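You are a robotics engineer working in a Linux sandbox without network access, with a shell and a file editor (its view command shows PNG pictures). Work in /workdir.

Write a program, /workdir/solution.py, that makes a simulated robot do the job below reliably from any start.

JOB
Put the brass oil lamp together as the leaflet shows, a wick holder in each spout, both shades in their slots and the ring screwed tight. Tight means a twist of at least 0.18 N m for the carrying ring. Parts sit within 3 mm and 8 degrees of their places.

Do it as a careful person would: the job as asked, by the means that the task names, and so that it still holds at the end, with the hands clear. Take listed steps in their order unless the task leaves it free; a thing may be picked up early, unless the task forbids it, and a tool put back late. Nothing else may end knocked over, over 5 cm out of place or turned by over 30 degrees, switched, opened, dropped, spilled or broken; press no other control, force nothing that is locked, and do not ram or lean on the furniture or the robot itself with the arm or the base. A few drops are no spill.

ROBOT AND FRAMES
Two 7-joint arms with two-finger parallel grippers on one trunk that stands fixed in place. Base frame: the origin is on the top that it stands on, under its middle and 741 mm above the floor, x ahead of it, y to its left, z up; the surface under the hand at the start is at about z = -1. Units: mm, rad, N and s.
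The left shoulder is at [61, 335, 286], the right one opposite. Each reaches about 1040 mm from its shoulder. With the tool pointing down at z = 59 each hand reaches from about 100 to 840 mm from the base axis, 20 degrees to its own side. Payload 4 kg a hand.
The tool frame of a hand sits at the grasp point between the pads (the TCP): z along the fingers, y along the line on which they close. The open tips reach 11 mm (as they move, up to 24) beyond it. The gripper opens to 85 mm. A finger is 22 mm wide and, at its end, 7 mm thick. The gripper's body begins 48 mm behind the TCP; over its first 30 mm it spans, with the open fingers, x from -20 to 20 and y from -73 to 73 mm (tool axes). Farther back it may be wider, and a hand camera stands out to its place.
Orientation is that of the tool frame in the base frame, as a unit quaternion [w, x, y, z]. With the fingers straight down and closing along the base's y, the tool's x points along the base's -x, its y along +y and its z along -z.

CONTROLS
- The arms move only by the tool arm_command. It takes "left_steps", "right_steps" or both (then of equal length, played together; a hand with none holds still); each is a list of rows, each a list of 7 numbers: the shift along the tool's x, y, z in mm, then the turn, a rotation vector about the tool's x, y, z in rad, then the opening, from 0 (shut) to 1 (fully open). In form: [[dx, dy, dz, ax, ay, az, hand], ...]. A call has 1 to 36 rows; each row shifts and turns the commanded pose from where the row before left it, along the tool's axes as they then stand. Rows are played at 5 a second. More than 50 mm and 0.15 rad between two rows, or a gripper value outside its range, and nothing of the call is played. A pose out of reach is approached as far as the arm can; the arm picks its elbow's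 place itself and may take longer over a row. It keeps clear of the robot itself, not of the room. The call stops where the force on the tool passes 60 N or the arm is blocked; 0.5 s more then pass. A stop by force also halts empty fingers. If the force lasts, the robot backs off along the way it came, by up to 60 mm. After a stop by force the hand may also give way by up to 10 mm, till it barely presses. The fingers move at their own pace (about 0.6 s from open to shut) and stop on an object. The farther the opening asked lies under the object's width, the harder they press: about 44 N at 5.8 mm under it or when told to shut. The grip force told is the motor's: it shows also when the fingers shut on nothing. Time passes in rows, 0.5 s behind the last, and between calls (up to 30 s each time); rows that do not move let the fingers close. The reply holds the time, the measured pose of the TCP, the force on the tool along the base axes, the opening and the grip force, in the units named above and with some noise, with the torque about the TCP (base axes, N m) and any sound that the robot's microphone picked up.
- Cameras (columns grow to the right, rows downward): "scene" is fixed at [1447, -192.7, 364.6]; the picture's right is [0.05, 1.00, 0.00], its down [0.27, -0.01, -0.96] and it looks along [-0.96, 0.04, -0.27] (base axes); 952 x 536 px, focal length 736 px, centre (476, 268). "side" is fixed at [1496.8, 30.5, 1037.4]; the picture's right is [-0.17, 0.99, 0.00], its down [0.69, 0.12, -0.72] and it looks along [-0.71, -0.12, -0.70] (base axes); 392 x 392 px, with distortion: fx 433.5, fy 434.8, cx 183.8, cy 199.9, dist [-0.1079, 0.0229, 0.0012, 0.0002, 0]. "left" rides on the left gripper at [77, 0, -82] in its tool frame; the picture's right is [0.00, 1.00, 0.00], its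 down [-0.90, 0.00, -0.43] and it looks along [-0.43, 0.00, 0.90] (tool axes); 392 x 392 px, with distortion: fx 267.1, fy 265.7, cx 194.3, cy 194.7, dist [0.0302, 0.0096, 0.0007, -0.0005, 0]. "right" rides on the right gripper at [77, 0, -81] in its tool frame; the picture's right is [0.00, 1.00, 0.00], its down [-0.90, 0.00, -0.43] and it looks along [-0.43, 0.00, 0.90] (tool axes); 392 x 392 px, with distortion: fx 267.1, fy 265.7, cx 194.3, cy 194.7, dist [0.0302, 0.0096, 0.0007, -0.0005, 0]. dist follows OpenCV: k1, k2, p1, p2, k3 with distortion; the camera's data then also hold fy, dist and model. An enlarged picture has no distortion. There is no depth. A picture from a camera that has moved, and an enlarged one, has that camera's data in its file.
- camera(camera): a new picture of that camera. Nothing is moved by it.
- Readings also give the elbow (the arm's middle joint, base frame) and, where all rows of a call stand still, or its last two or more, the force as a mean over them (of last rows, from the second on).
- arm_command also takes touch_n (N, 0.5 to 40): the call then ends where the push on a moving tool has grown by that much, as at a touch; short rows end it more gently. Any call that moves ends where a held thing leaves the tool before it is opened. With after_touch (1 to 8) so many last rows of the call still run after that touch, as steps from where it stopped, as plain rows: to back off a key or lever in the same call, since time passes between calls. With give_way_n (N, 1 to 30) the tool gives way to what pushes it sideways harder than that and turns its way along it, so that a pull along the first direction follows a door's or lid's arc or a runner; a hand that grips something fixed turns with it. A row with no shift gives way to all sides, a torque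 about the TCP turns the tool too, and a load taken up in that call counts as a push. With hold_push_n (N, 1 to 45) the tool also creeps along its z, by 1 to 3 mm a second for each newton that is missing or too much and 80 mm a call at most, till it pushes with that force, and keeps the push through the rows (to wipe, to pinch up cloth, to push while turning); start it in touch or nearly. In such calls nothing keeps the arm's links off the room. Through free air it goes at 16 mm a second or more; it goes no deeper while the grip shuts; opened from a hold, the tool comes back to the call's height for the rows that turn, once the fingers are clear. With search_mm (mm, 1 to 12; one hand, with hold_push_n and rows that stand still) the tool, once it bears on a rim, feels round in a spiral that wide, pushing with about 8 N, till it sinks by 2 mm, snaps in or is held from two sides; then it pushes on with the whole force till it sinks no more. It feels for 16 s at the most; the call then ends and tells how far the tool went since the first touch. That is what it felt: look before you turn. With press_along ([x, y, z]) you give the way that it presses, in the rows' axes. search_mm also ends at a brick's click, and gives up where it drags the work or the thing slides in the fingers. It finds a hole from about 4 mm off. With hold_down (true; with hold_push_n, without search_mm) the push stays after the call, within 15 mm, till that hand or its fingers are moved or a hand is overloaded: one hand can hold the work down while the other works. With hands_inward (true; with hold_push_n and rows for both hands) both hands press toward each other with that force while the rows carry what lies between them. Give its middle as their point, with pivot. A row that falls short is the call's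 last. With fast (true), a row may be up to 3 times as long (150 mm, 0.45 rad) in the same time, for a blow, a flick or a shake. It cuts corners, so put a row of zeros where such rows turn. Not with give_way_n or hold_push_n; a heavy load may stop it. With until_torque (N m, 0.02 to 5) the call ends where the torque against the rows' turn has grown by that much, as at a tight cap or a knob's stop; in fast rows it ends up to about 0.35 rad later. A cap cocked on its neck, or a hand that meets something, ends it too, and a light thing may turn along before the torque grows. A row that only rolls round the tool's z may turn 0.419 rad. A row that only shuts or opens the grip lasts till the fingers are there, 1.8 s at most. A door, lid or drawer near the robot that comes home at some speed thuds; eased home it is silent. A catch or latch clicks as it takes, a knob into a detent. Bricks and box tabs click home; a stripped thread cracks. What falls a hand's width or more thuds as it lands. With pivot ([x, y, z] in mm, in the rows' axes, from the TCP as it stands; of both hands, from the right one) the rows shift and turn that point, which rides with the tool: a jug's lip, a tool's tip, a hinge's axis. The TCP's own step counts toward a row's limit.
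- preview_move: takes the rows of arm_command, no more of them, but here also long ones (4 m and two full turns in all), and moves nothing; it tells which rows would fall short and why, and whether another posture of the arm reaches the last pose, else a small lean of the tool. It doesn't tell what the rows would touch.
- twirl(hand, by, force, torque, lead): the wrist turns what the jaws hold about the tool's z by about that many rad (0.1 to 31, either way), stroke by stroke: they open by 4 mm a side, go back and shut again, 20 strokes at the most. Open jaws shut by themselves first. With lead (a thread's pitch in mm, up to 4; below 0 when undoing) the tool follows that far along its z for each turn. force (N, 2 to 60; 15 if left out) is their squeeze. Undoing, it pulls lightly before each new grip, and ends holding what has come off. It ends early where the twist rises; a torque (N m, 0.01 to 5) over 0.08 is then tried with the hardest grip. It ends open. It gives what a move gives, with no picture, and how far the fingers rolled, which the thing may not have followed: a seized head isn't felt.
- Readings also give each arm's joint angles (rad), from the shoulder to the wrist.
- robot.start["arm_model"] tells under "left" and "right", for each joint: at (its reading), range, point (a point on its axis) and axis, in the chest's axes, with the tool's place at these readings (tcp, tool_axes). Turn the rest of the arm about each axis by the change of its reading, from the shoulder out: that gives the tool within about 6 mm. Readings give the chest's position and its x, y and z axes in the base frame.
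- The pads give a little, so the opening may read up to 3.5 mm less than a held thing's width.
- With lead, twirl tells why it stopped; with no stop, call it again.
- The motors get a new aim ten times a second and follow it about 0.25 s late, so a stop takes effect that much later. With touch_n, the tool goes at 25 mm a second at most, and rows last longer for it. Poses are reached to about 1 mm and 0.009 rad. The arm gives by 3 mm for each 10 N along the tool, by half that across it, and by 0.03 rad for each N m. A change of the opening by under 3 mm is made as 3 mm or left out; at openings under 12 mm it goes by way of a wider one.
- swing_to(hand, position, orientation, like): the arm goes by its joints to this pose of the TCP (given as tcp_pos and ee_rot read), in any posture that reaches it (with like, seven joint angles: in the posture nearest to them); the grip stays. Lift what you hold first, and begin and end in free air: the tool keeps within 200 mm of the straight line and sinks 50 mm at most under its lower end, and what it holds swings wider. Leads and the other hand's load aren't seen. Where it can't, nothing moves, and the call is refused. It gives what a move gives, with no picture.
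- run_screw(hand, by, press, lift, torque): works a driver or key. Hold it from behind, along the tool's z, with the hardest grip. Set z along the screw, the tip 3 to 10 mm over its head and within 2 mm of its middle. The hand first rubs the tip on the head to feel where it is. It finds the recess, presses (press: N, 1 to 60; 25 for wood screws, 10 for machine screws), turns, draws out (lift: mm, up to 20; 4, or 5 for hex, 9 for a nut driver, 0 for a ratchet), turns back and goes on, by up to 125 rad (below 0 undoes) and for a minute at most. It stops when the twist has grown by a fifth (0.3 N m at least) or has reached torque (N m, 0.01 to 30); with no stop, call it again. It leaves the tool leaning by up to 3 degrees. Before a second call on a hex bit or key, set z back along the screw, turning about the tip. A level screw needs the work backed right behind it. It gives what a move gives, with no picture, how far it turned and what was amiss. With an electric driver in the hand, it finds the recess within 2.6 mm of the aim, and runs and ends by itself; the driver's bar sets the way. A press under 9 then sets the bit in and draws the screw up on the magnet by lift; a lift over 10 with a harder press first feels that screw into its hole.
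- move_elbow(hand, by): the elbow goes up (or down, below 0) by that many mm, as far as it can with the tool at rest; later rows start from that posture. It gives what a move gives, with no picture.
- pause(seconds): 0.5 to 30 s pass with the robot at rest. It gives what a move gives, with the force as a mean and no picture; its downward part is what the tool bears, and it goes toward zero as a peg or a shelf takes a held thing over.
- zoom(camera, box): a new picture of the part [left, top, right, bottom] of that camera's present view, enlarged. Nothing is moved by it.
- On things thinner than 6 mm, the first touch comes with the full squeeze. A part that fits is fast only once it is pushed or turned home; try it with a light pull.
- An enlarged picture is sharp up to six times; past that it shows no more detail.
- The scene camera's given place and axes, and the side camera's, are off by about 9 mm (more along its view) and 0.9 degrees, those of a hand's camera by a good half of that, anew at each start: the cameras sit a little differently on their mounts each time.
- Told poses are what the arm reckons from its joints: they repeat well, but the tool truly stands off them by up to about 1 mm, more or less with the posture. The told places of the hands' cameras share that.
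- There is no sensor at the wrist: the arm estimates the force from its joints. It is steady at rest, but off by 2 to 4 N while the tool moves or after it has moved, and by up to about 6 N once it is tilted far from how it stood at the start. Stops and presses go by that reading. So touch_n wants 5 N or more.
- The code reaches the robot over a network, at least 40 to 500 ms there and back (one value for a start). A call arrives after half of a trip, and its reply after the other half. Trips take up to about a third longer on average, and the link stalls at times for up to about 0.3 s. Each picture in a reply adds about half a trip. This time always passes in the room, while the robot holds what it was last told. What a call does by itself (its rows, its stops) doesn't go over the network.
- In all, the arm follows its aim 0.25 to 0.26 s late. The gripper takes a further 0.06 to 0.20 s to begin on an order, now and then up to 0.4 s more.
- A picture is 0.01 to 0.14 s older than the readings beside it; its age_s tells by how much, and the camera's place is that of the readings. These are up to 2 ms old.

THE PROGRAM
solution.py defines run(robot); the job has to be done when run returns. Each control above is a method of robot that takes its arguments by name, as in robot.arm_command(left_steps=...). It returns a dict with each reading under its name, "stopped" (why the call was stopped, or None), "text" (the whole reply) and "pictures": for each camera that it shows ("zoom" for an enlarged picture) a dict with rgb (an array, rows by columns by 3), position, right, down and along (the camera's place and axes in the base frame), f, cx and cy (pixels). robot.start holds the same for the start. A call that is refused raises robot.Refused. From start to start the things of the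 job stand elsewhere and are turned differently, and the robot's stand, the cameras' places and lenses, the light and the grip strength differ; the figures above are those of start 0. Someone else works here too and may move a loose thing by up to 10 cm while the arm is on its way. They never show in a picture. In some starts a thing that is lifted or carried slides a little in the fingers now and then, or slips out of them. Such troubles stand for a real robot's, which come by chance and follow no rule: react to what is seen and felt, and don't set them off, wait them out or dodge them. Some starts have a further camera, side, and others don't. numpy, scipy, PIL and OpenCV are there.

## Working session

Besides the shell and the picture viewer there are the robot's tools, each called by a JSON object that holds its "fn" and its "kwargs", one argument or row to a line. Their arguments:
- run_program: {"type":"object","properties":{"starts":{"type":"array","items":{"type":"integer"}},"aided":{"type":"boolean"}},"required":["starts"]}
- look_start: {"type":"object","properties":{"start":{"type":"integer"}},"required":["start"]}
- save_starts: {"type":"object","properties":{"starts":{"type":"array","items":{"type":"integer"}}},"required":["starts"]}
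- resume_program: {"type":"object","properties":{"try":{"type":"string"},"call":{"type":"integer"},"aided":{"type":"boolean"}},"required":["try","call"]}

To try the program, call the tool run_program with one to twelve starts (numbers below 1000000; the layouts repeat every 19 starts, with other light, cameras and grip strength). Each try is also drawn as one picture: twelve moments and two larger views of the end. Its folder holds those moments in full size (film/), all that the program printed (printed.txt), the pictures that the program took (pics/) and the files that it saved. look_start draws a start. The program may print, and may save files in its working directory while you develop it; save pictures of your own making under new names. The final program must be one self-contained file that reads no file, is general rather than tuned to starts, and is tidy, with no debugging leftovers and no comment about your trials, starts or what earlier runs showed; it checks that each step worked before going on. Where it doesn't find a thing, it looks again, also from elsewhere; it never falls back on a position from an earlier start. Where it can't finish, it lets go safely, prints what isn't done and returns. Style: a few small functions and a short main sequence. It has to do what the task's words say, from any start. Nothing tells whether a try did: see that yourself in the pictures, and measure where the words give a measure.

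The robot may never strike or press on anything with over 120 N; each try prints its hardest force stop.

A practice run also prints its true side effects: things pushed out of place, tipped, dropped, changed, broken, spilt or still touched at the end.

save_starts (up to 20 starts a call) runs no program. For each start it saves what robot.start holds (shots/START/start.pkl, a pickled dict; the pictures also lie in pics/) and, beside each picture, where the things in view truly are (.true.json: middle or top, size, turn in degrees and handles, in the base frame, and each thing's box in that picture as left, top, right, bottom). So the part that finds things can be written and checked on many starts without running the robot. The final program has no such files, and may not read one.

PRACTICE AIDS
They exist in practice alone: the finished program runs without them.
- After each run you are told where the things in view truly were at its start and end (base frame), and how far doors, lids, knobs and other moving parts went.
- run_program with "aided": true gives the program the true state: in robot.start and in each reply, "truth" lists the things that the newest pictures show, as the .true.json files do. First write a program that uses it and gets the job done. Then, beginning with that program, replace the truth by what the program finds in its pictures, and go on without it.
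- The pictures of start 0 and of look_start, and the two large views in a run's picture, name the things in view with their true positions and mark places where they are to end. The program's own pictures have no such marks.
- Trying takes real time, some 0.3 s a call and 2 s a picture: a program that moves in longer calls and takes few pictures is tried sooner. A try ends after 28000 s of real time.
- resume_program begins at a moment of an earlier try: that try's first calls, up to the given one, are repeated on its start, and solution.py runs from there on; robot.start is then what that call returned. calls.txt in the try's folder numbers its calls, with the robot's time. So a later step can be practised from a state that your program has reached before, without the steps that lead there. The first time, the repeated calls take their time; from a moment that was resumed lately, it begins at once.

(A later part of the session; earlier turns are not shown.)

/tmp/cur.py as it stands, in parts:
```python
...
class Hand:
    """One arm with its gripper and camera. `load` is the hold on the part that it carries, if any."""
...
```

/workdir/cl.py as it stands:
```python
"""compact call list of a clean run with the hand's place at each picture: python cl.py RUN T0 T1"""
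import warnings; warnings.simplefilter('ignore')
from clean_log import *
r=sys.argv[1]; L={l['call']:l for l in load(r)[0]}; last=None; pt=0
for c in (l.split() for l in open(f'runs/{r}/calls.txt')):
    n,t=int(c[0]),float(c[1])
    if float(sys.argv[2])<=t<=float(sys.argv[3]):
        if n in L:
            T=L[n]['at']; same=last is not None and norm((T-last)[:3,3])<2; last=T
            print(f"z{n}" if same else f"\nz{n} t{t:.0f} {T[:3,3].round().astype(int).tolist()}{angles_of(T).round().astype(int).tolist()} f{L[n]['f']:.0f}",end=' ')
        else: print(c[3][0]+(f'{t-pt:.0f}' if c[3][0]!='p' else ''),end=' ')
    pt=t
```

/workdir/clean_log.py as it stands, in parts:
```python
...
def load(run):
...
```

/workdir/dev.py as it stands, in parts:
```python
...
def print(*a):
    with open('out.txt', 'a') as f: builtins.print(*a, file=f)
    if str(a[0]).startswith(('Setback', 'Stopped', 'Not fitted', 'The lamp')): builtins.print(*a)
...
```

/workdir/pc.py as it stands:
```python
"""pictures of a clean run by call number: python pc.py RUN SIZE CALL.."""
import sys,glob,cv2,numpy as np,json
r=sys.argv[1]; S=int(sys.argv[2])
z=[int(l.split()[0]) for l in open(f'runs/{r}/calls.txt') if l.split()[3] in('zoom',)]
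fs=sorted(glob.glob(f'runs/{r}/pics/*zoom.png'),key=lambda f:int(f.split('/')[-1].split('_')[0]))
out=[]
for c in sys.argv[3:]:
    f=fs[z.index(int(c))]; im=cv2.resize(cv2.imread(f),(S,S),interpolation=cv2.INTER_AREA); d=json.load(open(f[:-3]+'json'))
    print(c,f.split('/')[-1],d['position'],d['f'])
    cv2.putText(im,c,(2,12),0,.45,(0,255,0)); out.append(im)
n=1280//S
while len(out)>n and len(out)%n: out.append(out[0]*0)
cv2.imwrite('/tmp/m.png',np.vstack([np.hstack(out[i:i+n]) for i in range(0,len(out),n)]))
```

View /tmp/map.png

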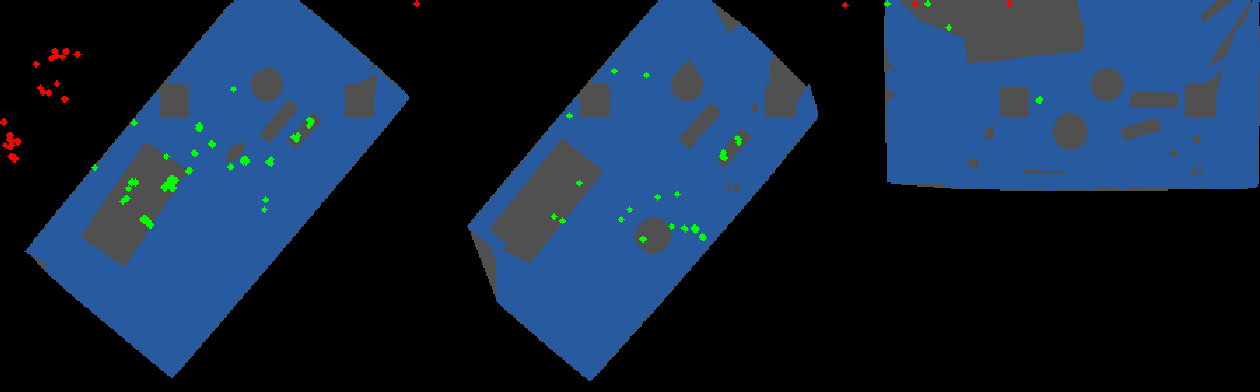

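{"fn": "run_program", "kwargs": {
  "starts": [155,156,157,160,161,162,163,164,169,170,171,172]
}}

```text
start 155: the program ran to its end; ended at 1066 s after 814 calls; force stops 0; side effects: none; picture: runs/055_start155/film.png
truly, at the start (base frame, mm): lamp foot middle [544.0, -43.0, 103.0], turned 71.0 degrees; vase turning middle [419.0, -270.0, 19.0], turned -141.0 degrees; ball turning middle [497.0, -217.0, 8.0], turned -152.0 degrees; oil font middle [664.0, -387.0, 16.0], turned -113.0 degrees; wick holder middle [263.0, -41.0, 17.0], turned 31.0 degrees; wick holder middle [152.0, 162.0, 17.0], turned 36.0 degrees; wick holder middle [310.0, 241.0, 17.0], turned 160.0 degrees; wick holder middle [248.0, -111.0, 17.0], turned 125.0 degrees; font cover middle [784.0, -130.0, 5.0], turned 174.0 degrees; shade arm middle [696.0, -262.0, 4.0], turned 127.0 degrees; lamp shade middle [340.0, 40.0, 38.0], turned 175.0 degrees; lamp shade middle [269.0, 46.0, 38.0], turned 175.0 degrees; spool turning middle [367.0, -88.0, 18.0], turned 163.0 degrees; wooden collar middle [376.0, 104.0, 4.0], turned -136.0 degrees; carrying ring middle [192.0, 248.0, 6.0], turned -83.0 degrees; oil lamp leaflet middle [447.0, -476.0, 131.0], turned 142.0 degrees
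truly, at the end (base frame, mm): lamp foot middle [545.0, -43.0, 103.0], turned 71.0 degrees; vase turning middle [545.0, -42.0, 41.0], turned -138.0 degrees; ball turning middle [545.0, -42.0, 72.0], turned -156.0 degrees; oil font middle [545.0, -42.0, 100.0], turned -108.0 degrees; wick holder middle [518.0, 14.0, 119.0], turned 16.0 degrees; wick holder middle [489.0, -70.0, 119.0], turned 173.0 degrees; font cover middle [545.0, -42.0, 125.0], turned 171.0 degrees; shade arm middle [545.0, -42.0, 138.0], turned -109.0 degrees; lamp shade middle [522.0, -111.0, 167.0], turned -109.0 degrees; lamp shade middle [569.0, 25.0, 167.0], turned -109.0 degrees; spool turning middle [545.0, -43.0, 164.0], turned 144.0 degrees; wooden collar middle [546.0, -43.0, 190.0], turned -141.0 degrees; carrying ring middle [545.0, -43.0, 223.0], turned -155.0 degrees; oil lamp leaflet middle [447.0, -476.0, 131.0], turned 142.0 degrees
The lamp is put together.

start 156: the program ran to its end; ended at 1180 s after 789 calls; force stops 0; side effects: none; picture: runs/055_start156/film.png
truly, at the start (base frame, mm): lamp foot middle [557.0, -281.0, 100.0], turned -157.0 degrees; vase turning middle [699.0, -213.0, 16.0], turned -97.0 degrees; ball turning middle [502.0, 5.0, 5.0], turned -21.0 degrees; oil font middle [716.0, -464.0, 13.0], turned -3.0 degrees; wick holder middle [301.0, 122.0, 14.0], turned -168.0 degrees; wick holder middle [364.0, 100.0, 14.0], turned 22.0 degrees; wick holder middle [290.0, -168.0, 14.0], turned -8.0 degrees; wick holder middle [378.0, 154.0, 14.0], turned -70.0 degrees; font cover middle [365.0, -243.0, 2.0], turned -177.0 degrees; shade arm middle [848.0, -279.0, 1.0], turned 154.0 degrees; lamp shade middle [258.0, 21.0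, 35.0], turned 130.0 degrees; lamp shade middle [211.0, 76.0, 35.0], turned 130.0 degrees; spool turning middle [449.0, -69.0, 15.0], turned -60.0 degrees; wooden collar middle [257.0, 196.0, 1.0], turned -56.0 degrees; carrying ring middle [390.0, -135.0, 3.0], turned -76.0 degrees; oil lamp leaflet middle [358.0, -496.0, 128.0], turned 145.0 degrees
truly, at the end (base frame, mm): lamp foot middle [558.0, -281.0, 100.0], turned -158.0 degrees; vase turning middle [559.0, -281.0, 38.0], turned -90.0 degrees; ball turning middle [559.0, -281.0, 69.0], turned 4.0 degrees; oil font middle [558.0, -280.0, 97.0], turned 23.0 degrees; wick holder middle [616.0, -303.0, 116.0], turned -160.0 degrees; wick holder middle [501.0, -257.0, 116.0], turned 18.0 degrees; wick holder middle [581.0, -222.0, 116.0], turned 14.0 degrees; wick holder middle [535.0, -338.0, 116.0], turned -61.0 degrees; font cover middle [558.0, -280.0, 122.0], turned 176.0 degrees; shade arm middle [558.0, -280.0, 135.0], turned -157.0 degrees; lamp shade middle [492.0, -309.0, 165.0], turned 23.0 degrees; lamp shade middle [624.0, -253.0, 165.0], turned -157.0 degrees; spool turning middle [559.0, -280.0, 161.0], turned -50.0 degrees; wooden collar middle [558.0, -281.0, 187.0], turned -48.0 degrees; carrying ring middle [558.0, -281.0, 220.0], turned -45.0 degrees; oil lamp leaflet middle [358.0, -496.0, 128.0], turned 145.0 degrees
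The lamp is put together.

start 157: the program ran to its end; ended at 1087 s after 834 calls; force stops 0; side effects: none; picture: runs/055_start157/film.png
truly, at the start (base frame, mm): lamp foot middle [352.0, -408.0, 97.0], turned 26.0 degrees; vase turning middle [586.0, -523.0, 13.0], turned -96.0 degrees; ball turning middle [102.0, -152.0, 2.0], turned 19.0 degrees; oil font middle [486.0, -599.0, 10.0], turned 46.0 degrees; wick holder middle [322.0, 24.0, 10.0], turned 111.0 degrees; wick holder middle [348.0, 77.0, 10.0], turned -30.0 degrees; wick holder middle [481.0, -149.0, 10.0], turned 84.0 degrees; wick holder middle [395.0, 83.0, 10.0], turned -155.0 degrees; font cover middle [357.0, -95.0, -1.0], turned -9.0 degrees; shade arm middle [478.0, -249.0, -2.0], turned 114.0 degrees; lamp shade middle [223.0, 22.0, 31.0], turned 129.0 degrees; lamp shade middle [177.0, 77.0, 31.0], turned 129.0 degrees; spool turning middle [384.0, -199.0, 12.0], turned -28.0 degrees; wooden collar middle [109.0, -210.0, -2.0], turned -134.0 degrees; carrying ring middle [290.0, 151.0, 0.0], turned -10.0 degrees; oil lamp leaflet middle [203.0, -593.0, 125.0], turned 125.0 degrees
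truly, at the end (base frame, mm): lamp foot middle [353.0, -408.0, 97.0], turned 26.0 degrees; vase turning middle [354.0, -409.0, 35.0], turned -115.0 degrees; ball turning middle [353.0, -409.0, 66.0], turned 59.0 degrees; oil font middle [353.0, -408.0, 94.0], turned 27.0 degrees; wick holder middle [333.0, -467.0, 112.0], turned 123.0 degrees; wick holder middle [294.0, -388.0, 112.0], turned -36.0 degrees; wick holder middle [373.0, -350.0, 112.0], turned 97.0 degrees; wick holder middle [413.0, -428.0, 112.0], turned -157.0 degrees; font cover middle [354.0, -408.0, 119.0], turned 2.0 degrees; shade arm middle [353.0, -409.0, 132.0], turned 25.0 degrees; lamp shade middle [288.0, -440.0, 161.0], turned -155.0 degrees; lamp shade middle [418.0, -379.0, 161.0], turned 26.0 degrees; spool turning middle [354.0, -408.0, 158.0], turned -32.0 degrees; wooden collar middle [353.0, -408.0, 184.0], turned -123.0 degrees; carrying ring middle [353.0, -408.0, 217.0], turned -25.0 degrees; oil lamp leaflet middle [203.0, -593.0, 125.0], turned 125.0 degrees
Setback: the ball is not in the hand.
Setback: the left hand did not get through.
The lamp is put together.

start 160: the program ran to its end; ended at 3329 s after 2375 calls; force stops 0; side effects: none; picture: runs/055_start160/film.png
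truly, at the start (base frame, mm): lamp foot middle [401.0, -91.0, 98.0], turned 32.0 degrees; vase turning middle [277.0, 9.0, 14.0], turned -128.0 degrees; ball turning middle [235.0, 245.0, 3.0], turned 150.0 degrees; oil font middle [548.0, -226.0, 11.0], turned 167.0 degrees; wick holder middle [448.0, 116.0, 11.0], turned -101.0 degrees; wick holder middle [73.0, 67.0, 11.0], turned -162.0 degrees; wick holder middle [414.0, 174.0, 11.0], turned -1.0 degrees; wick holder middle [292.0, -180.0, 11.0], turned 12.0 degrees; font cover middle [532.0, 13.0, 0.0], turned -14.0 degrees; shade arm middle [681.0, -395.0, -1.0], turned -29.0 degrees; lamp shade middle [229.0, 94.0, 32.0], turned 116.0 degrees; lamp shade middle [197.0, 159.0, 32.0], turned 116.0 degrees; spool turning middle [420.0, 68.0, 13.0], turned -171.0 degrees; wooden collar middle [370.0, 150.0, -1.0], turned -60.0 degrees; carrying ring middle [295.0, 193.0, 1.0], turned -29.0 degrees; oil lamp leaflet middle [348.0, -477.0, 125.0], turned 142.0 degrees
truly, at the end (base frame, mm): lamp foot middle [399.0, -175.0, 98.0], turned 32.0 degrees; vase turning middle [398.0, -176.0, 36.0], turned -90.0 degrees; ball turning middle [399.0, -175.0, 67.0], turned 174.0 degrees; oil font middle [398.0, -176.0, 95.0], turned -146.0 degrees; wick holder middle [338.0, -164.0, 113.0], turned -86.0 degrees; wick holder middle [55.0, 38.0, 0.0], turned 153.0 degrees; wick holder middle [410.0, -114.0, 113.0], turned 6.0 degrees; wick holder middle [459.0, -187.0, 113.0], turned -11.0 degrees; font cover middle [532.0, 13.0, 0.0], turned -14.0 degrees; shade arm middle [681.0, -395.0, -1.0], turned -29.0 degrees; lamp shade middle [229.0, 94.0, 32.0], turned 116.0 degrees; lamp shade middle [197.0, 159.0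, 32.0], turned 116.0 degrees; spool turning middle [420.0, 68.0, 13.0], turned -171.0 degrees; wooden collar middle [370.0, 150.0, -1.0], turned -60.0 degrees; carrying ring middle [295.0, 193.0, 1.0], turned -29.0 degrees; oil lamp leaflet middle [348.0, -477.0, 125.0], turned 142.0 degrees
Setback: the vase is not as it was.
Setback: the vase is not as it was.
Setback: the vase is no longer there.
Setback: the vase is no longer there.
Setback: the wick holder is no longer there.
Setback: the wick holder is no longer there.
Setback: the wick holder is no longer there.
Setback: the wick holder is not in the hand.
Setback: the wick holder is not in the hand.
Setback: the wick holder is no longer there.
Setback: the wick holder is not as it was.
Setback: the wick holder is not as it was.
Setback: the wick holder is no longer there.
Setback: the wick holder cannot be taken where it is.
Setback: the wick holder cannot be taken where it is.
Setback: the wick holder cannot be taken where it is.
Setback: the wick holder cannot be taken where it is.
Setback: the wick holder cannot be taken where it is.
Setback: the wick holder cannot be taken where it is.
Setback: the wick holder is not as it was.
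Setback: the wick holder is not as it was.
Not fitted: wick holder, font cover, shade arm, spool, collar, carrying ring, shade, shade.

start 161: the program ran to its end; ended at 1024 s after 785 calls; force stops 0; side effects: none; picture: runs/055_start161/film.png
truly, at the start (base frame, mm): lamp foot middle [243.0, -117.0, 99.0], turned 139.0 degrees; vase turning middle [450.0, -96.0, 15.0], turned -39.0 degrees; ball turning middle [520.0, -168.0, 4.0], turned 24.0 degrees; oil font middle [582.0, -323.0, 12.0], turned 73.0 degrees; wick holder middle [360.0, 154.0, 12.0], turned 107.0 degrees; wick holder middle [277.0, 39.0, 12.0], turned -74.0 degrees; wick holder middle [261.0, 199.0, 12.0], turned 9.0 degrees; wick holder middle [323.0, 128.0, 12.0], turned -72.0 degrees; font cover middle [597.0, -149.0, 1.0], turned 82.0 degrees; shade arm middle [710.0, -245.0, 0.0], turned 155.0 degrees; lamp shade middle [242.0, 109.0, 33.0], turned 132.0 degrees; lamp shade middle [194.0, 163.0, 33.0], turned 132.0 degrees; spool turning middle [383.0, 116.0, 14.0], turned -148.0 degrees; wooden collar middle [475.0, -1.0, 0.0], turned -27.0 degrees; carrying ring middle [185.0, 284.0, 2.0], turned -146.0 degrees; oil lamp leaflet middle [422.0, -533.0, 126.0], turned 131.0 degrees
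truly, at the end (base frame, mm): lamp foot middle [243.0, -117.0, 99.0], turned 139.0 degrees; vase turning middle [243.0, -118.0, 36.0], turned -56.0 degrees; ball turning middle [243.0, -118.0, 67.0], turned -17.0 degrees; oil font middle [244.0, -117.0, 95.0], turned 139.0 degrees; wick holder middle [240.0, -55.0, 114.0], turned 107.0 degrees; wick holder middle [182.0, -121.0, 114.0], turned -74.0 degrees; wick holder middle [306.0, -113.0, 114.0], turned 14.0 degrees; wick holder middle [248.0, -180.0, 114.0], turned -89.0 degrees; font cover middle [243.0, -117.0, 120.0], turned 85.0 degrees; shade arm middle [244.0, -117.0, 133.0], turned 138.0 degrees; lamp shade middle [190.0, -68.0, 163.0], turned 139.0 degrees; lamp shade middle [298.0, -165.0, 163.0], turned 138.0 degrees; spool turning middle [243.0, -118.0, 159.0], turned -174.0 degrees; wooden collar middle [243.0, -117.0, 185.0], turned -23.0 degrees; carrying ring middle [243.0, -117.0, 219.0], turned 76.0 degrees; oil lamp leaflet middle [422.0, -533.0, 126.0], turned 131.0 degrees
The lamp is put together.

start 162: the program ran to its end; ended at 1209 s after 912 calls; force stops 0; side effects: none; picture: runs/055_start162/film.png
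truly, at the start (base frame, mm): lamp foot middle [405.0, -79.0, 96.0], turned 84.0 degrees; vase turning middle [543.0, -289.0, 12.0], turned 145.0 degrees; ball turning middle [295.0, 26.0, 1.0], turned 114.0 degrees; oil font middle [671.0, -150.0, 9.0], turned 18.0 degrees; wick holder middle [508.0, -219.0, 9.0], turned -2.0 degrees; wick holder middle [352.0, 55.0, 9.0], turned 177.0 degrees; wick holder middle [286.0, -149.0, 9.0], turned -12.0 degrees; wick holder middle [235.0, 200.0, 9.0], turned 43.0 degrees; font cover middle [580.0, -11.0, -2.0], turned 60.0 degrees; shade arm middle [797.0, -222.0, -3.0], turned -103.0 degrees; lamp shade middle [202.0, 67.0, 30.0], turned 125.0 degrees; lamp shade middle [161.0, 126.0, 30.0], turned 125.0 degrees; spool turning middle [394.0, 128.0, 11.0], turned -91.0 degrees; wooden collar middle [250.0, -20.0, -3.0], turned 104.0 degrees; carrying ring middle [64.0, 215.0, -1.0], turned -57.0 degrees; oil lamp leaflet middle [398.0, -426.0, 123.0], turned 155.0 degrees
truly, at the end (base frame, mm): lamp foot middle [405.0, -79.0, 96.0], turned 84.0 degrees; vase turning middle [406.0, -79.0, 34.0], turned 121.0 degrees; ball turning middle [406.0, -79.0, 65.0], turned 78.0 degrees; oil font middle [405.0, -78.0, 93.0], turned 84.0 degrees; wick holder middle [366.0, -31.0, 111.0], turned 6.0 degrees; wick holder middle [357.0, -117.0, 111.0], turned -176.0 degrees; wick holder middle [453.0, -39.0, 111.0], turned -55.0 degrees; wick holder middle [444.0, -126.0, 111.0], turned 35.0 degrees; font cover middle [405.0, -78.0, 117.0], turned 53.0 degrees; shade arm middle [405.0, -78.0, 130.0], turned -96.0 degrees; lamp shade middle [413.0, -7.0, 160.0], turned 84.0 degrees; lamp shade middle [397.0, -150.0, 160.0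], turned 84.0 degrees; spool turning middle [404.0, -78.0, 156.0], turned -96.0 degrees; wooden collar middle [405.0, -78.0, 182.0], turned 99.0 degrees; carrying ring middle [405.0, -79.0, 216.0], turned -140.0 degrees; oil lamp leaflet middle [398.0, -426.0, 123.0], turned 155.0 degrees
Setback: the right hand did not get through.
Setback: the right hand did not get through.
Setback: the right hand did not get through.
The lamp is put together.

start 163: the program ran to its end; ended at 1112 s after 903 calls; force stops 0; side effects: none; picture: runs/055_start163/film.png
truly, at the start (base frame, mm): lamp foot middle [360.0, -185.0, 102.0], turned -44.0 degrees; vase turning middle [521.0, -54.0, 18.0], turned -6.0 degrees; ball turning middle [307.0, 127.0, 7.0], turned -48.0 degrees; oil font middle [568.0, -262.0, 15.0], turned 118.0 degrees; wick holder middle [152.0, 226.0, 15.0], turned 129.0 degrees; wick holder middle [409.0, -41.0, 15.0], turned 172.0 degrees; wick holder middle [232.0, 194.0, 15.0], turned 138.0 degrees; wick holder middle [365.0, 164.0, 15.0], turned 34.0 degrees; font cover middle [622.0, -156.0, 4.0], turned -131.0 degrees; shade arm middle [745.0, -184.0, 3.0], turned 139.0 degrees; lamp shade middle [229.0, 90.0, 36.0], turned 151.0 degrees; lamp shade middle [166.0, 125.0, 36.0], turned 151.0 degrees; spool turning middle [301.0, -39.0, 17.0], turned -33.0 degrees; wooden collar middle [172.0, -174.0, 3.0], turned 138.0 degrees; carrying ring middle [388.0, 97.0, 5.0], turned 2.0 degrees; oil lamp leaflet middle [523.0, -511.0, 129.0], turned 140.0 degrees
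truly, at the end (base frame, mm): lamp foot middle [359.0, -183.0, 102.0], turned -71.0 degrees; vase turning middle [359.0, -182.0, 40.0], turned -54.0 degrees; ball turning middle [360.0, -182.0, 71.0], turned -46.0 degrees; oil font middle [359.0, -182.0, 98.0], turned 108.0 degrees; wick holder middle [416.0, -210.0, 117.0], turned 73.0 degrees; wick holder middle [304.0, -155.0, 117.0], turned 150.0 degrees; wick holder middle [332.0, -238.0, 117.0], turned 112.0 degrees; wick holder middle [387.0, -126.0, 117.0], turned 8.0 degrees; font cover middle [359.0, -182.0, 123.0], turned -158.0 degrees; shade arm middle [360.0, -183.0, 136.0], turned 108.0 degrees; lamp shade middle [382.0, -252.0, 166.0], turned 108.0 degrees; lamp shade middle [338.0, -115.0, 166.0], turned 108.0 degrees; spool turning middle [359.0, -183.0, 162.0], turned -75.0 degrees; wooden collar middle [360.0, -183.0, 188.0], turned 95.0 degrees; carrying ring middle [359.0, -183.0, 222.0], turned 29.0 degrees; oil lamp leaflet middle [523.0, -511.0, 129.0], turned 140.0 degrees
Setback: the lamp is not where it was.
The lamp is put together.

start 164: the program ran to its end; ended at 1144 s after 845 calls; force stops 0; side effects: none; picture: runs/055_start164/film.png
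truly, at the start (base frame, mm): lamp foot middle [429.0, -133.0, 96.0], turned 129.0 degrees; vase turning middle [593.0, -163.0, 12.0], turned -92.0 degrees; ball turning middle [341.0, -39.0, 1.0], turned -130.0 degrees; oil font middle [514.0, -301.0, 9.0], turned 73.0 degrees; wick holder middle [247.0, 158.0, 10.0], turned 153.0 degrees; wick holder middle [262.0, 235.0, 10.0], turned 163.0 degrees; wick holder middle [245.0, -45.0, 10.0], turned -132.0 degrees; wick holder middle [322.0, -101.0, 10.0], turned -42.0 degrees; font cover middle [706.0, -280.0, -2.0], turned 47.0 degrees; shade arm middle [565.0, -411.0, -3.0], turned 43.0 degrees; lamp shade middle [389.0, 80.0, 31.0], turned 131.0 degrees; lamp shade middle [342.0, 134.0, 31.0], turned 131.0 degrees; spool turning middle [345.0, -288.0, 11.0], turned -173.0 degrees; wooden collar middle [124.0, 255.0, -3.0], turned 79.0 degrees; carrying ring middle [177.0, 126.0, -1.0], turned 62.0 degrees; oil lamp leaflet middle [299.0, -520.0, 124.0], turned 133.0 degrees
truly, at the end (base frame, mm): lamp foot middle [429.0, -133.0, 96.0], turned 129.0 degrees; vase turning middle [430.0, -134.0, 34.0], turned -119.0 degrees; ball turning middle [430.0, -133.0, 65.0], turned -136.0 degrees; oil font middle [430.0, -133.0, 93.0], turned 130.0 degrees; wick holder middle [368.0, -127.0, 112.0], turned 155.0 degrees; wick holder middle [436.0, -71.0, 112.0], turned 177.0 degrees; wick holder middle [425.0, -195.0, 112.0], turned -120.0 degrees; wick holder middle [492.0, -139.0, 112.0], turned -32.0 degrees; font cover middle [430.0, -134.0, 118.0], turned 27.0 degrees; shade arm middle [429.0, -134.0, 131.0], turned 129.0 degrees; lamp shade middle [385.0, -78.0, 161.0], turned 129.0 degrees; lamp shade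 middle [474.0, -189.0, 161.0], turned 129.0 degrees; spool turning middle [429.0, -133.0, 157.0], turned -174.0 degrees; wooden collar middle [429.0, -133.0, 183.0], turned 73.0 degrees; carrying ring middle [429.0, -133.0, 216.0], turned 72.0 degrees; oil lamp leaflet middle [299.0, -520.0, 124.0], turned 133.0 degrees
Setback: the shade arm has slid in the fingers.
The lamp is put together.

start 169: the program ran to its end; ended at 1125 s after 773 calls; force stops 0; side effects: none; picture: runs/055_start169/film.png
truly, at the start (base frame, mm): lamp foot middle [270.0, -77.0, 95.0], turned 159.0 degrees; vase turning middle [361.0, -193.0, 11.0], turned -48.0 degrees; ball turning middle [423.0, -155.0, 0.0], turned 62.0 degrees; oil font middle [643.0, -335.0, 8.0], turned 124.0 degrees; wick holder middle [39.0, 229.0, 9.0], turned 168.0 degrees; wick holder middle [413.0, -51.0, 9.0], turned -90.0 degrees; wick holder middle [153.0, 221.0, 9.0], turned 96.0 degrees; wick holder middle [336.0, 182.0, 9.0], turned 4.0 degrees; font cover middle [491.0, -242.0, -3.0], turned 45.0 degrees; shade arm middle [642.0, -120.0, -4.0], turned -6.0 degrees; lamp shade middle [191.0, 111.0, 30.0], turned 136.0 degrees; lamp shade middle [139.0, 161.0, 30.0], turned 136.0 degrees; spool turning middle [485.0, -37.0, 10.0], turned -138.0 degrees; wooden collar middle [152.0, 318.0, -4.0], turned -70.0 degrees; carrying ring middle [291.0, 213.0, -2.0], turned 146.0 degrees; oil lamp leaflet middle [424.0, -469.0, 123.0], turned 146.0 degrees
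truly, at the end (base frame, mm): lamp foot middle [270.0, -77.0, 95.0], turned 159.0 degrees; vase turning middle [270.0, -77.0, 33.0], turned -42.0 degrees; ball turning middle [271.0, -76.0, 64.0], turned 70.0 degrees; oil font middle [271.0, -76.0, 92.0], turned 158.0 degrees; wick holder middle [328.0, -52.0, 111.0], turned 163.0 degrees; wick holder middle [214.0, -101.0, 111.0], turned -78.0 degrees; wick holder middle [295.0, -133.0, 111.0], turned 118.0 degrees; wick holder middle [247.0, -19.0, 111.0], turned -6.0 degrees; font cover middle [271.0, -76.0, 117.0], turned 54.0 degrees; shade arm middle [271.0, -77.0, 130.0], turned -22.0 degrees; lamp shade middle [205.0, -50.0, 160.0], turned 159.0 degrees; lamp shade middle [338.0, -103.0, 160.0], turned 159.0 degrees; spool turning middle [271.0, -77.0, 156.0], turned -144.0 degrees; wooden collar middle [270.0, -77.0, 182.0], turned -78.0 degrees; carrying ring middle [270.0, -77.0, 215.0], turned 99.0 degrees; oil lamp leaflet middle [424.0, -469.0, 123.0], turned 146.0 degrees
The lamp is put together.

start 170: the program ran to its end; ended at 1089 s after 769 calls; force stops 0; side effects: none; picture: runs/055_start170/film.png
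truly, at the start (base frame, mm): lamp foot middle [378.0, -207.0, 100.0], turned 107.0 degrees; vase turning middle [496.0, -354.0, 16.0], turned 163.0 degrees; ball turning middle [302.0, 9.0, 5.0], turned -153.0 degrees; oil font middle [549.0, -494.0, 13.0], turned 81.0 degrees; wick holder middle [304.0, 116.0, 13.0], turned -46.0 degrees; wick holder middle [328.0, -57.0, 13.0], turned -111.0 degrees; wick holder middle [236.0, -223.0, 13.0], turned -74.0 degrees; wick holder middle [281.0, -77.0, 13.0], turned -113.0 degrees; font cover middle [583.0, -201.0, 2.0], turned -90.0 degrees; shade arm middle [727.0, -432.0, 1.0], turned 167.0 degrees; lamp shade middle [221.0, 67.0, 34.0], turned 158.0 degrees; lamp shade middle [155.0, 95.0, 34.0], turned 158.0 degrees; spool turning middle [249.0, 159.0, 15.0], turned 7.0 degrees; wooden collar middle [473.0, -86.0, 1.0], turned -144.0 degrees; carrying ring middle [390.0, 14.0, 3.0], turned 30.0 degrees; oil lamp leaflet middle [331.0, -597.0, 127.0], turned 139.0 degrees
truly, at the end (base frame, mm): lamp foot middle [378.0, -207.0, 100.0], turned 107.0 degrees; vase turning middle [379.0, -208.0, 38.0], turned 174.0 degrees; ball turning middle [378.0, -208.0, 69.0], turned -120.0 degrees; oil font middle [379.0, -208.0, 97.0], turned 107.0 degrees; wick holder middle [408.0, -152.0, 115.0], turned -93.0 degrees; wick holder middle [323.0, -179.0, 115.0], turned -122.0 degrees; wick holder middle [349.0, -263.0, 115.0], turned -71.0 degrees; wick holder middle [433.0, -237.0, 115.0], turned -139.0 degrees; font cover middle [379.0, -208.0, 122.0], turned -88.0 degrees; shade arm middle [379.0, -208.0, 135.0], turned 107.0 degrees; lamp shade middle [358.0, -139.0, 164.0], turned 107.0 degrees; lamp shade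 middle [400.0, -276.0, 164.0], turned 107.0 degrees; spool turning middle [379.0, -207.0, 161.0], turned 24.0 degrees; wooden collar middle [379.0, -207.0, 187.0], turned -142.0 degrees; carrying ring middle [378.0, -207.0, 220.0], turned 53.0 degrees; oil lamp leaflet middle [331.0, -597.0, 127.0], turned 139.0 degrees
Setback: the vase is no longer there.
The lamp is put together.

start 171: the program ran to its end; ended at 1038 s after 839 calls; force stops 0; side effects: none; picture: runs/055_start171/film.png
truly, at the start (base frame, mm): lamp foot middle [407.0, -155.0, 105.0], turned 144.0 degrees; vase turning middle [583.0, -25.0, 21.0], turned 152.0 degrees; ball turning middle [317.0, -40.0, 10.0], turned -113.0 degrees; oil font middle [690.0, -364.0, 18.0], turned -143.0 degrees; wick holder middle [161.0, -184.0, 18.0], turned -129.0 degrees; wick holder middle [537.0, -231.0, 18.0], turned -129.0 degrees; wick holder middle [459.0, 63.0, 18.0], turned -48.0 degrees; wick holder middle [330.0, -213.0, 18.0], turned 72.0 degrees; font cover middle [440.0, 6.0, 7.0], turned -46.0 degrees; shade arm middle [816.0, -222.0, 6.0], turned -7.0 degrees; lamp shade middle [279.0, 65.0, 39.0], turned 164.0 degrees; lamp shade middle [210.0, 85.0, 39.0], turned 164.0 degrees; spool turning middle [300.0, 143.0, 20.0], turned -132.0 degrees; wooden collar middle [82.0, -39.0, 6.0], turned 155.0 degrees; carrying ring middle [388.0, 69.0, 8.0], turned -34.0 degrees; shade block middle [244.0, 75.0, 8.0], turned 164.0 degrees
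truly, at the end (base frame, mm): lamp foot middle [463.0, -167.0, 105.0], turned 125.0 degrees; vase turning middle [463.0, -167.0, 43.0], turned 55.0 degrees; ball turning middle [463.0, -166.0, 74.0], turned -79.0 degrees; oil font middle [463.0, -167.0, 101.0], turned -57.0 degrees; wick holder middle [524.0, -181.0, 120.0], turned -128.0 degrees; wick holder middle [475.0, -107.0, 120.0], turned -56.0 degrees; wick holder middle [403.0, -154.0, 120.0], turned 60.0 degrees; font cover middle [463.0, -166.0, 126.0], turned -58.0 degrees; shade arm middle [463.0, -167.0, 139.0], turned -57.0 degrees; lamp shade middle [424.0, -106.0, 169.0], turned 124.0 degrees; lamp shade middle [503.0, -227.0, 169.0], turned 123.0 degrees; spool turning middle [463.0, -167.0, 165.0], turned -129.0 degrees; wooden collar middle [463.0, -167.0, 191.0], turned 103.0 degrees; carrying ring middle [463.0, -167.0, 225.0], turned -130.0 degrees; oil lamp leaflet middle [563.0, -509.0, 132.0], turned 147.0 degrees
Setback: the lamp is not where it was.
Setback: the left hand did not get through.
The lamp is put together.

start 172: the program ran to its end; ended at 1051 s after 851 calls; force stops 0; side effects: none; picture: runs/055_start172/film.png
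truly, at the start (base frame, mm): lamp foot middle [171.0, -132.0, 100.0], turned 90.0 degrees; vase turning middle [-2.0, -217.0, 16.0], turned -51.0 degrees; ball turning middle [198.0, 316.0, 5.0], turned 62.0 degrees; oil font middle [177.0, -419.0, 13.0], turned -84.0 degrees; wick holder middle [78.0, -53.0, 13.0], turned -162.0 degrees; wick holder middle [191.0, 261.0, 13.0], turned -110.0 degrees; wick holder middle [165.0, -2.0, 13.0], turned -158.0 degrees; wick holder middle [7.0, -88.0, 13.0], turned -37.0 degrees; font cover middle [286.0, -476.0, 2.0], turned 133.0 degrees; shade arm middle [315.0, -223.0, 1.0], turned -93.0 degrees; lamp shade middle [172.0, 85.0, 34.0], turned 107.0 degrees; lamp shade middle [152.0, 154.0, 34.0], turned 107.0 degrees; spool turning middle [244.0, 238.0, 15.0], turned 154.0 degrees; wooden collar middle [279.0, -53.0, 1.0], turned 21.0 degrees; carrying ring middle [305.0, 317.0, 3.0], turned -137.0 degrees
truly, at the end (base frame, mm): lamp foot middle [170.0, -133.0, 100.0], turned 90.0 degrees; vase turning middle [169.0, -132.0, 38.0], turned -51.0 degrees; ball turning middle [171.0, -132.0, 68.0], turned 49.0 degrees; oil font middle [170.0, -132.0, 96.0], turned -91.0 degrees; wick holder middle [215.0, -90.0, 115.0], turned -163.0 degrees; wick holder middle [125.0, -176.0, 115.0], turned -40.0 degrees; wick holder middle [212.0, -177.0, 115.0], turned 174.0 degrees; wick holder middle [126.0, -87.0, 115.0], turned 9.0 degrees; font cover middle [170.0, -133.0, 121.0], turned 117.0 degrees; shade arm middle [170.0, -133.0, 134.0], turned -91.0 degrees; lamp shade middle [172.0, -61.0, 164.0], turned 89.0 degrees; lamp shade middle [169.0, -205.0, 164.0], turned 89.0 degrees; spool turning middle [171.0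, -133.0, 160.0], turned -163.0 degrees; wooden collar middle [170.0, -133.0, 186.0], turned 19.0 degrees; carrying ring middle [170.0, -133.0, 220.0], turned -122.0 degrees
The lamp is put together.
```

```bash
cd /workdir; cmp solution.py versions/v30.py && echo clean; for s in 155 171; do python cl.py 055_start$s 1005 1400 | tail -4 | cut -c1-150; echo; done; python cl.py 055_start160 150 1500 | sed -E 's/( z[0-9]+)+/ z/g; s/ p//g; s/, /,/g' | awk -F'[][,]' '$4<150' | cut -c1-90
```

```text
clean
z769 t1021 [570, 26, 190][71, 0] f512 a1 p a2 
z773 t1025 [570, 25, 265][71, 0] f677 p p a3 p a2 p a1 a2 p p a3 p a1 a1 p p a2 p a2 a1 
z794 t1044 [627, 59, 360][-25, 15] f1051 z795 z796 z797 z798 z799 z800 p p a2 p a3 p p p a3 p a1 a1 
z813 t1062 [517, 83, 360][-28, 15] f1603 s4 

z809 t1010 [501, -228, 193][-57, 0] f499 a1 p a2 
z813 t1013 [501, -226, 268][-57, 0] f669 p p a2 p a2 a1 
z820 t1020 [592, -170, 361][17, 15] f1082 z821 z822 z823 z824 z825 z826 p p a3 a1 z831 p p a3 p a1 a1 
z838 t1034 [435, -43, 361][38, 15] f1603 s3 


z221 t337 [468,15,78][-47,-46] f518 a3 a2 a1 
z292 t448 [472,14,67][105,55] f544 a3 a2 a1 
z364 t569 [406,41,68][30,55] f500 a2 a1 a1 
z701 t994 [249,-45,67][30,55] f499 a2 a2 a1 
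z755 t1043 [319,50,67][-135,55] f499 a2 a3 a2 a2 a4 a1 
z777 t1081 [406,-122,87][-99,54] f757 a3 a2 s7 a2 a2 a2 a2 a2 
z799 t1107 [269,297,65][-120,55] f608 a1 a3 a1 a2 a3 a4 a1 
z823 t1143 [409,-116,126][-100,55] f1009 m3 a3 a1 
z831 t1151 [559,-186,82][-103,35] f310 a1 a2 a2 a2 a3 a2 a1 
z863 t1206 [414,189,105][-75,10] f590 a1 a2 a1 a3 a2 a2 
z902 t1254 [440,112,108][30,10] f642 a3 a1 a2 
z965 t1356 [294,-215,103][15,20] f592 a3 a1 a2 
z1034 t1420 [282,-175,105][-15,10] f588 a1 a3 a1 a2 a3 a2 
z1065 t1455 [447,127,105][-75,10] f590 a1 a3 a1 a2 a2 a2 
```

```bash
cd /workdir; python cl.py 055_start160 1480 3400 | sed -E 's/( z[0-9]+)+/ z/g; s/ p//g; s/, /,/g' | awk -F'[][,]' '$4<150' | cut -c1-90; python pc.py 055_start155 213 795 796 797 798 800 813 >/dev/null; cp /tmp/m.png /tmp/m1.png; python pc.py 055_start171 213 821 822 823 824 831 838 > /dev/null; cp /tmp/m.png /tmp/m2.png; python pc.py 055_start160 213 221 292 364 701 902 965 > /dev/null; python -c "
import cv2,numpy as np; cv2.imwrite('/tmp/m.png',np.vstack([cv2.imread(f'/tmp/{n}.png') for n in ('m1','m2','m')]))"
```

```text
m2 a3 s4 a2 a2 a2 a2 a2 a1 
z1106 t1504 [96,66,105][180,15] f641 a2 a1 a1 
z1173 t1596 [99,79,107][90,0] f633 a1 a3 a2 a2 a2 a2 a2 
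z1265 t1739 [96,75,92][62,-23] f617 a2 a3 a1 a1 a3 a2 a2 
z1423 t1950 [113,6,83][-26,-30] f565 a2 a2 a1 
z1573 t2123 [107,48,100][63,-9] f631 a3 a2 a2 
z1664 t2250 [93,78,95][-116,24] f645 a3 a2 a2 
z1934 t2595 [105,51,99][-116,9] f591 a2 a2 a2 
z2164 t3026 [481,-122,106][30,-10] f628 a3 a1 a2 
z2274 t3180 [94,82,77][-110,45] f649 a2 a2 a1 
```

View /tmp/m.png

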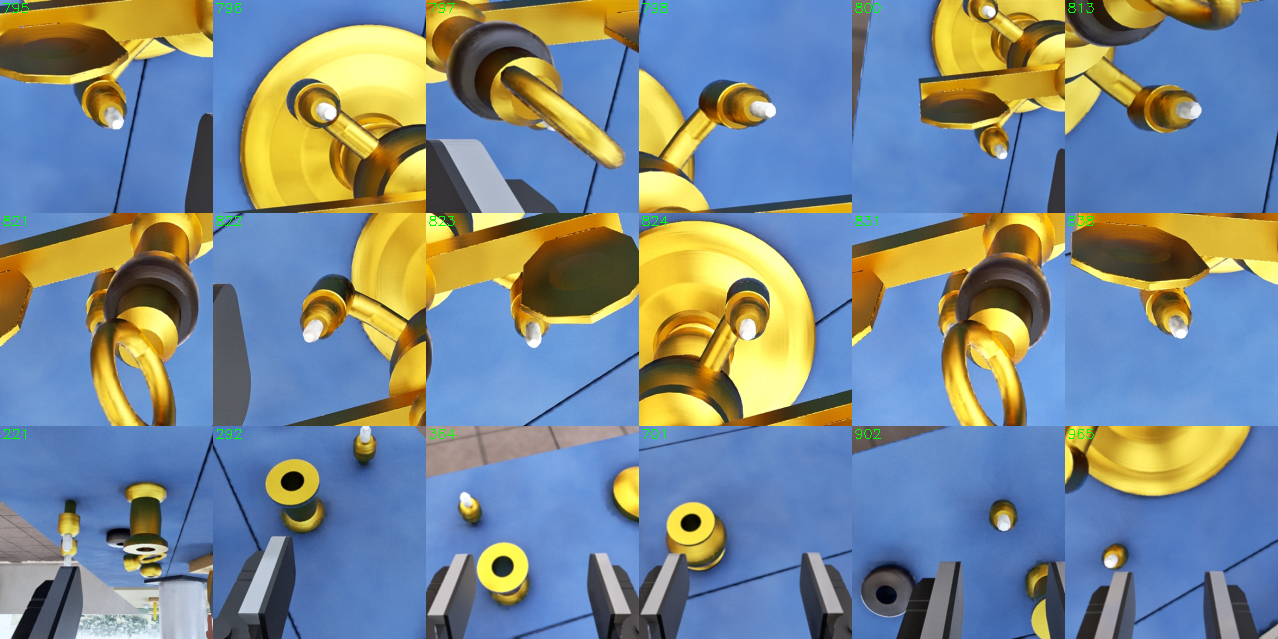

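```bash
cd /workdir; python cl.py 055_start160 0 340 | sed -E 's/ p//g; s/, /,/g' | cut -c1-130; python - <<'EOF'
import warnings; warnings.simplefilter('ignore')
from clean_log import *
L,m=load('055_start160')
st=pickle.load(open('shots/1000/start.pkl','rb'))
class R: start=st
for s in m: print(s,(m[s]-Hand(R,s).mount)[:3,3].round(1))
EOF
python pc.py 055_start160 213 4 13 14 15 16 17 1106 1173 1265 1423 1573 2274 >/dev/null
```

```text
p a1 s8 
z4 t9 [379,560,380][30,0] f553 z5 a2 s8 
z9 t23 [378,-561,381][-30,0] f557 z10 a2 z13 z14 a2 z17 z18 a2 a3 
z23 t41 [399,98,378][0,20] f271 z24 z25 z26 z27 z28 z29 z30 z31 a2 
z34 t64 [209,190,380][35,-5] f271 z35 z36 z37 z38 s5 a1 
z42 t73 [328,-550,381][-40,15] f271 z43 z44 z45 z46 z47 z48 z49 a3 
z52 t83 [648,-331,380][0,25] f271 z53 z54 a2 
z57 t91 [447,-153,381][0,25] f271 z58 z59 z60 z61 z62 z63 z64 z65 z66 z67 z68 a2 
z71 t116 [209,-193,382][0,-5] f271 z72 z73 z74 z75 z76 z77 z78 z79 s3 a3 
z83 t132 [358,71,380][-2,18] f271 z84 z85 z86 z87 z88 a2 
z91 t140 [229,271,380][5,-4] f271 z92 z93 z94 s3 a2 
z98 t147 [288,-510,381][-52,19] f271 z99 z100 z101 z102 a4 
z105 t158 [676,-301,381][-29,26] f271 z106 z107 z108 z109 a3 
z112 t169 [495,-127,379][-16,29] f271 z113 z114 z115 z116 z117 z118 z119 a2 
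z122 t190 [224,-264,383][29,-3] f271 z123 z124 z125 z126 s3 a4 
z130 t199 [430,110,378][-6,21] f271 z131 z132 z133 z134 a3 
z137 t207 [250,245,381][41,-8] f271 z138 z139 z140 z141 z142 z143 s5 a1 
z147 t217 [296,-532,380][-39,14] f271 z148 z149 z150 a4 
z153 t224 [605,-257,382][2,25] f271 z154 z155 z156 z157 z158 z159 z160 a3 
z163 t240 [483,-83,381][12,27] f271 z164 z165 z166 z167 z168 z169 z170 a2 
z173 t260 [229,-246,381][21,-5] f271 z174 z175 z176 a2 a2 a2 a1 a4 a1 a3 a2 a2 a2 
z196 t286 [566,48,361][37,15] f1318 a3 a1 a1 
z203 t292 [408,176,361][56,15] f1312 a3 a1 a1 
z210 t298 [320,-7,362][52,15] f1221 a3 a2 a2 a1 
z221 t337 [468,15,78][-47,-46] f518 
left [0.3 4.1 0.2]
right [-6.1 -4.3 11.7]Traceback (most recent call last):
  File "/workdir/pc.py", line 8, in <module>
    f=fs[z.index(int(c))]; im=cv2.resize(cv2.imread(f),(S,S),interpolation=cv2.INTER_AREA); d=json.load(open(f[:-3]+'json'))
         ~~~~~~~^^^^^^^^
ValueError: 15 is not in list
```

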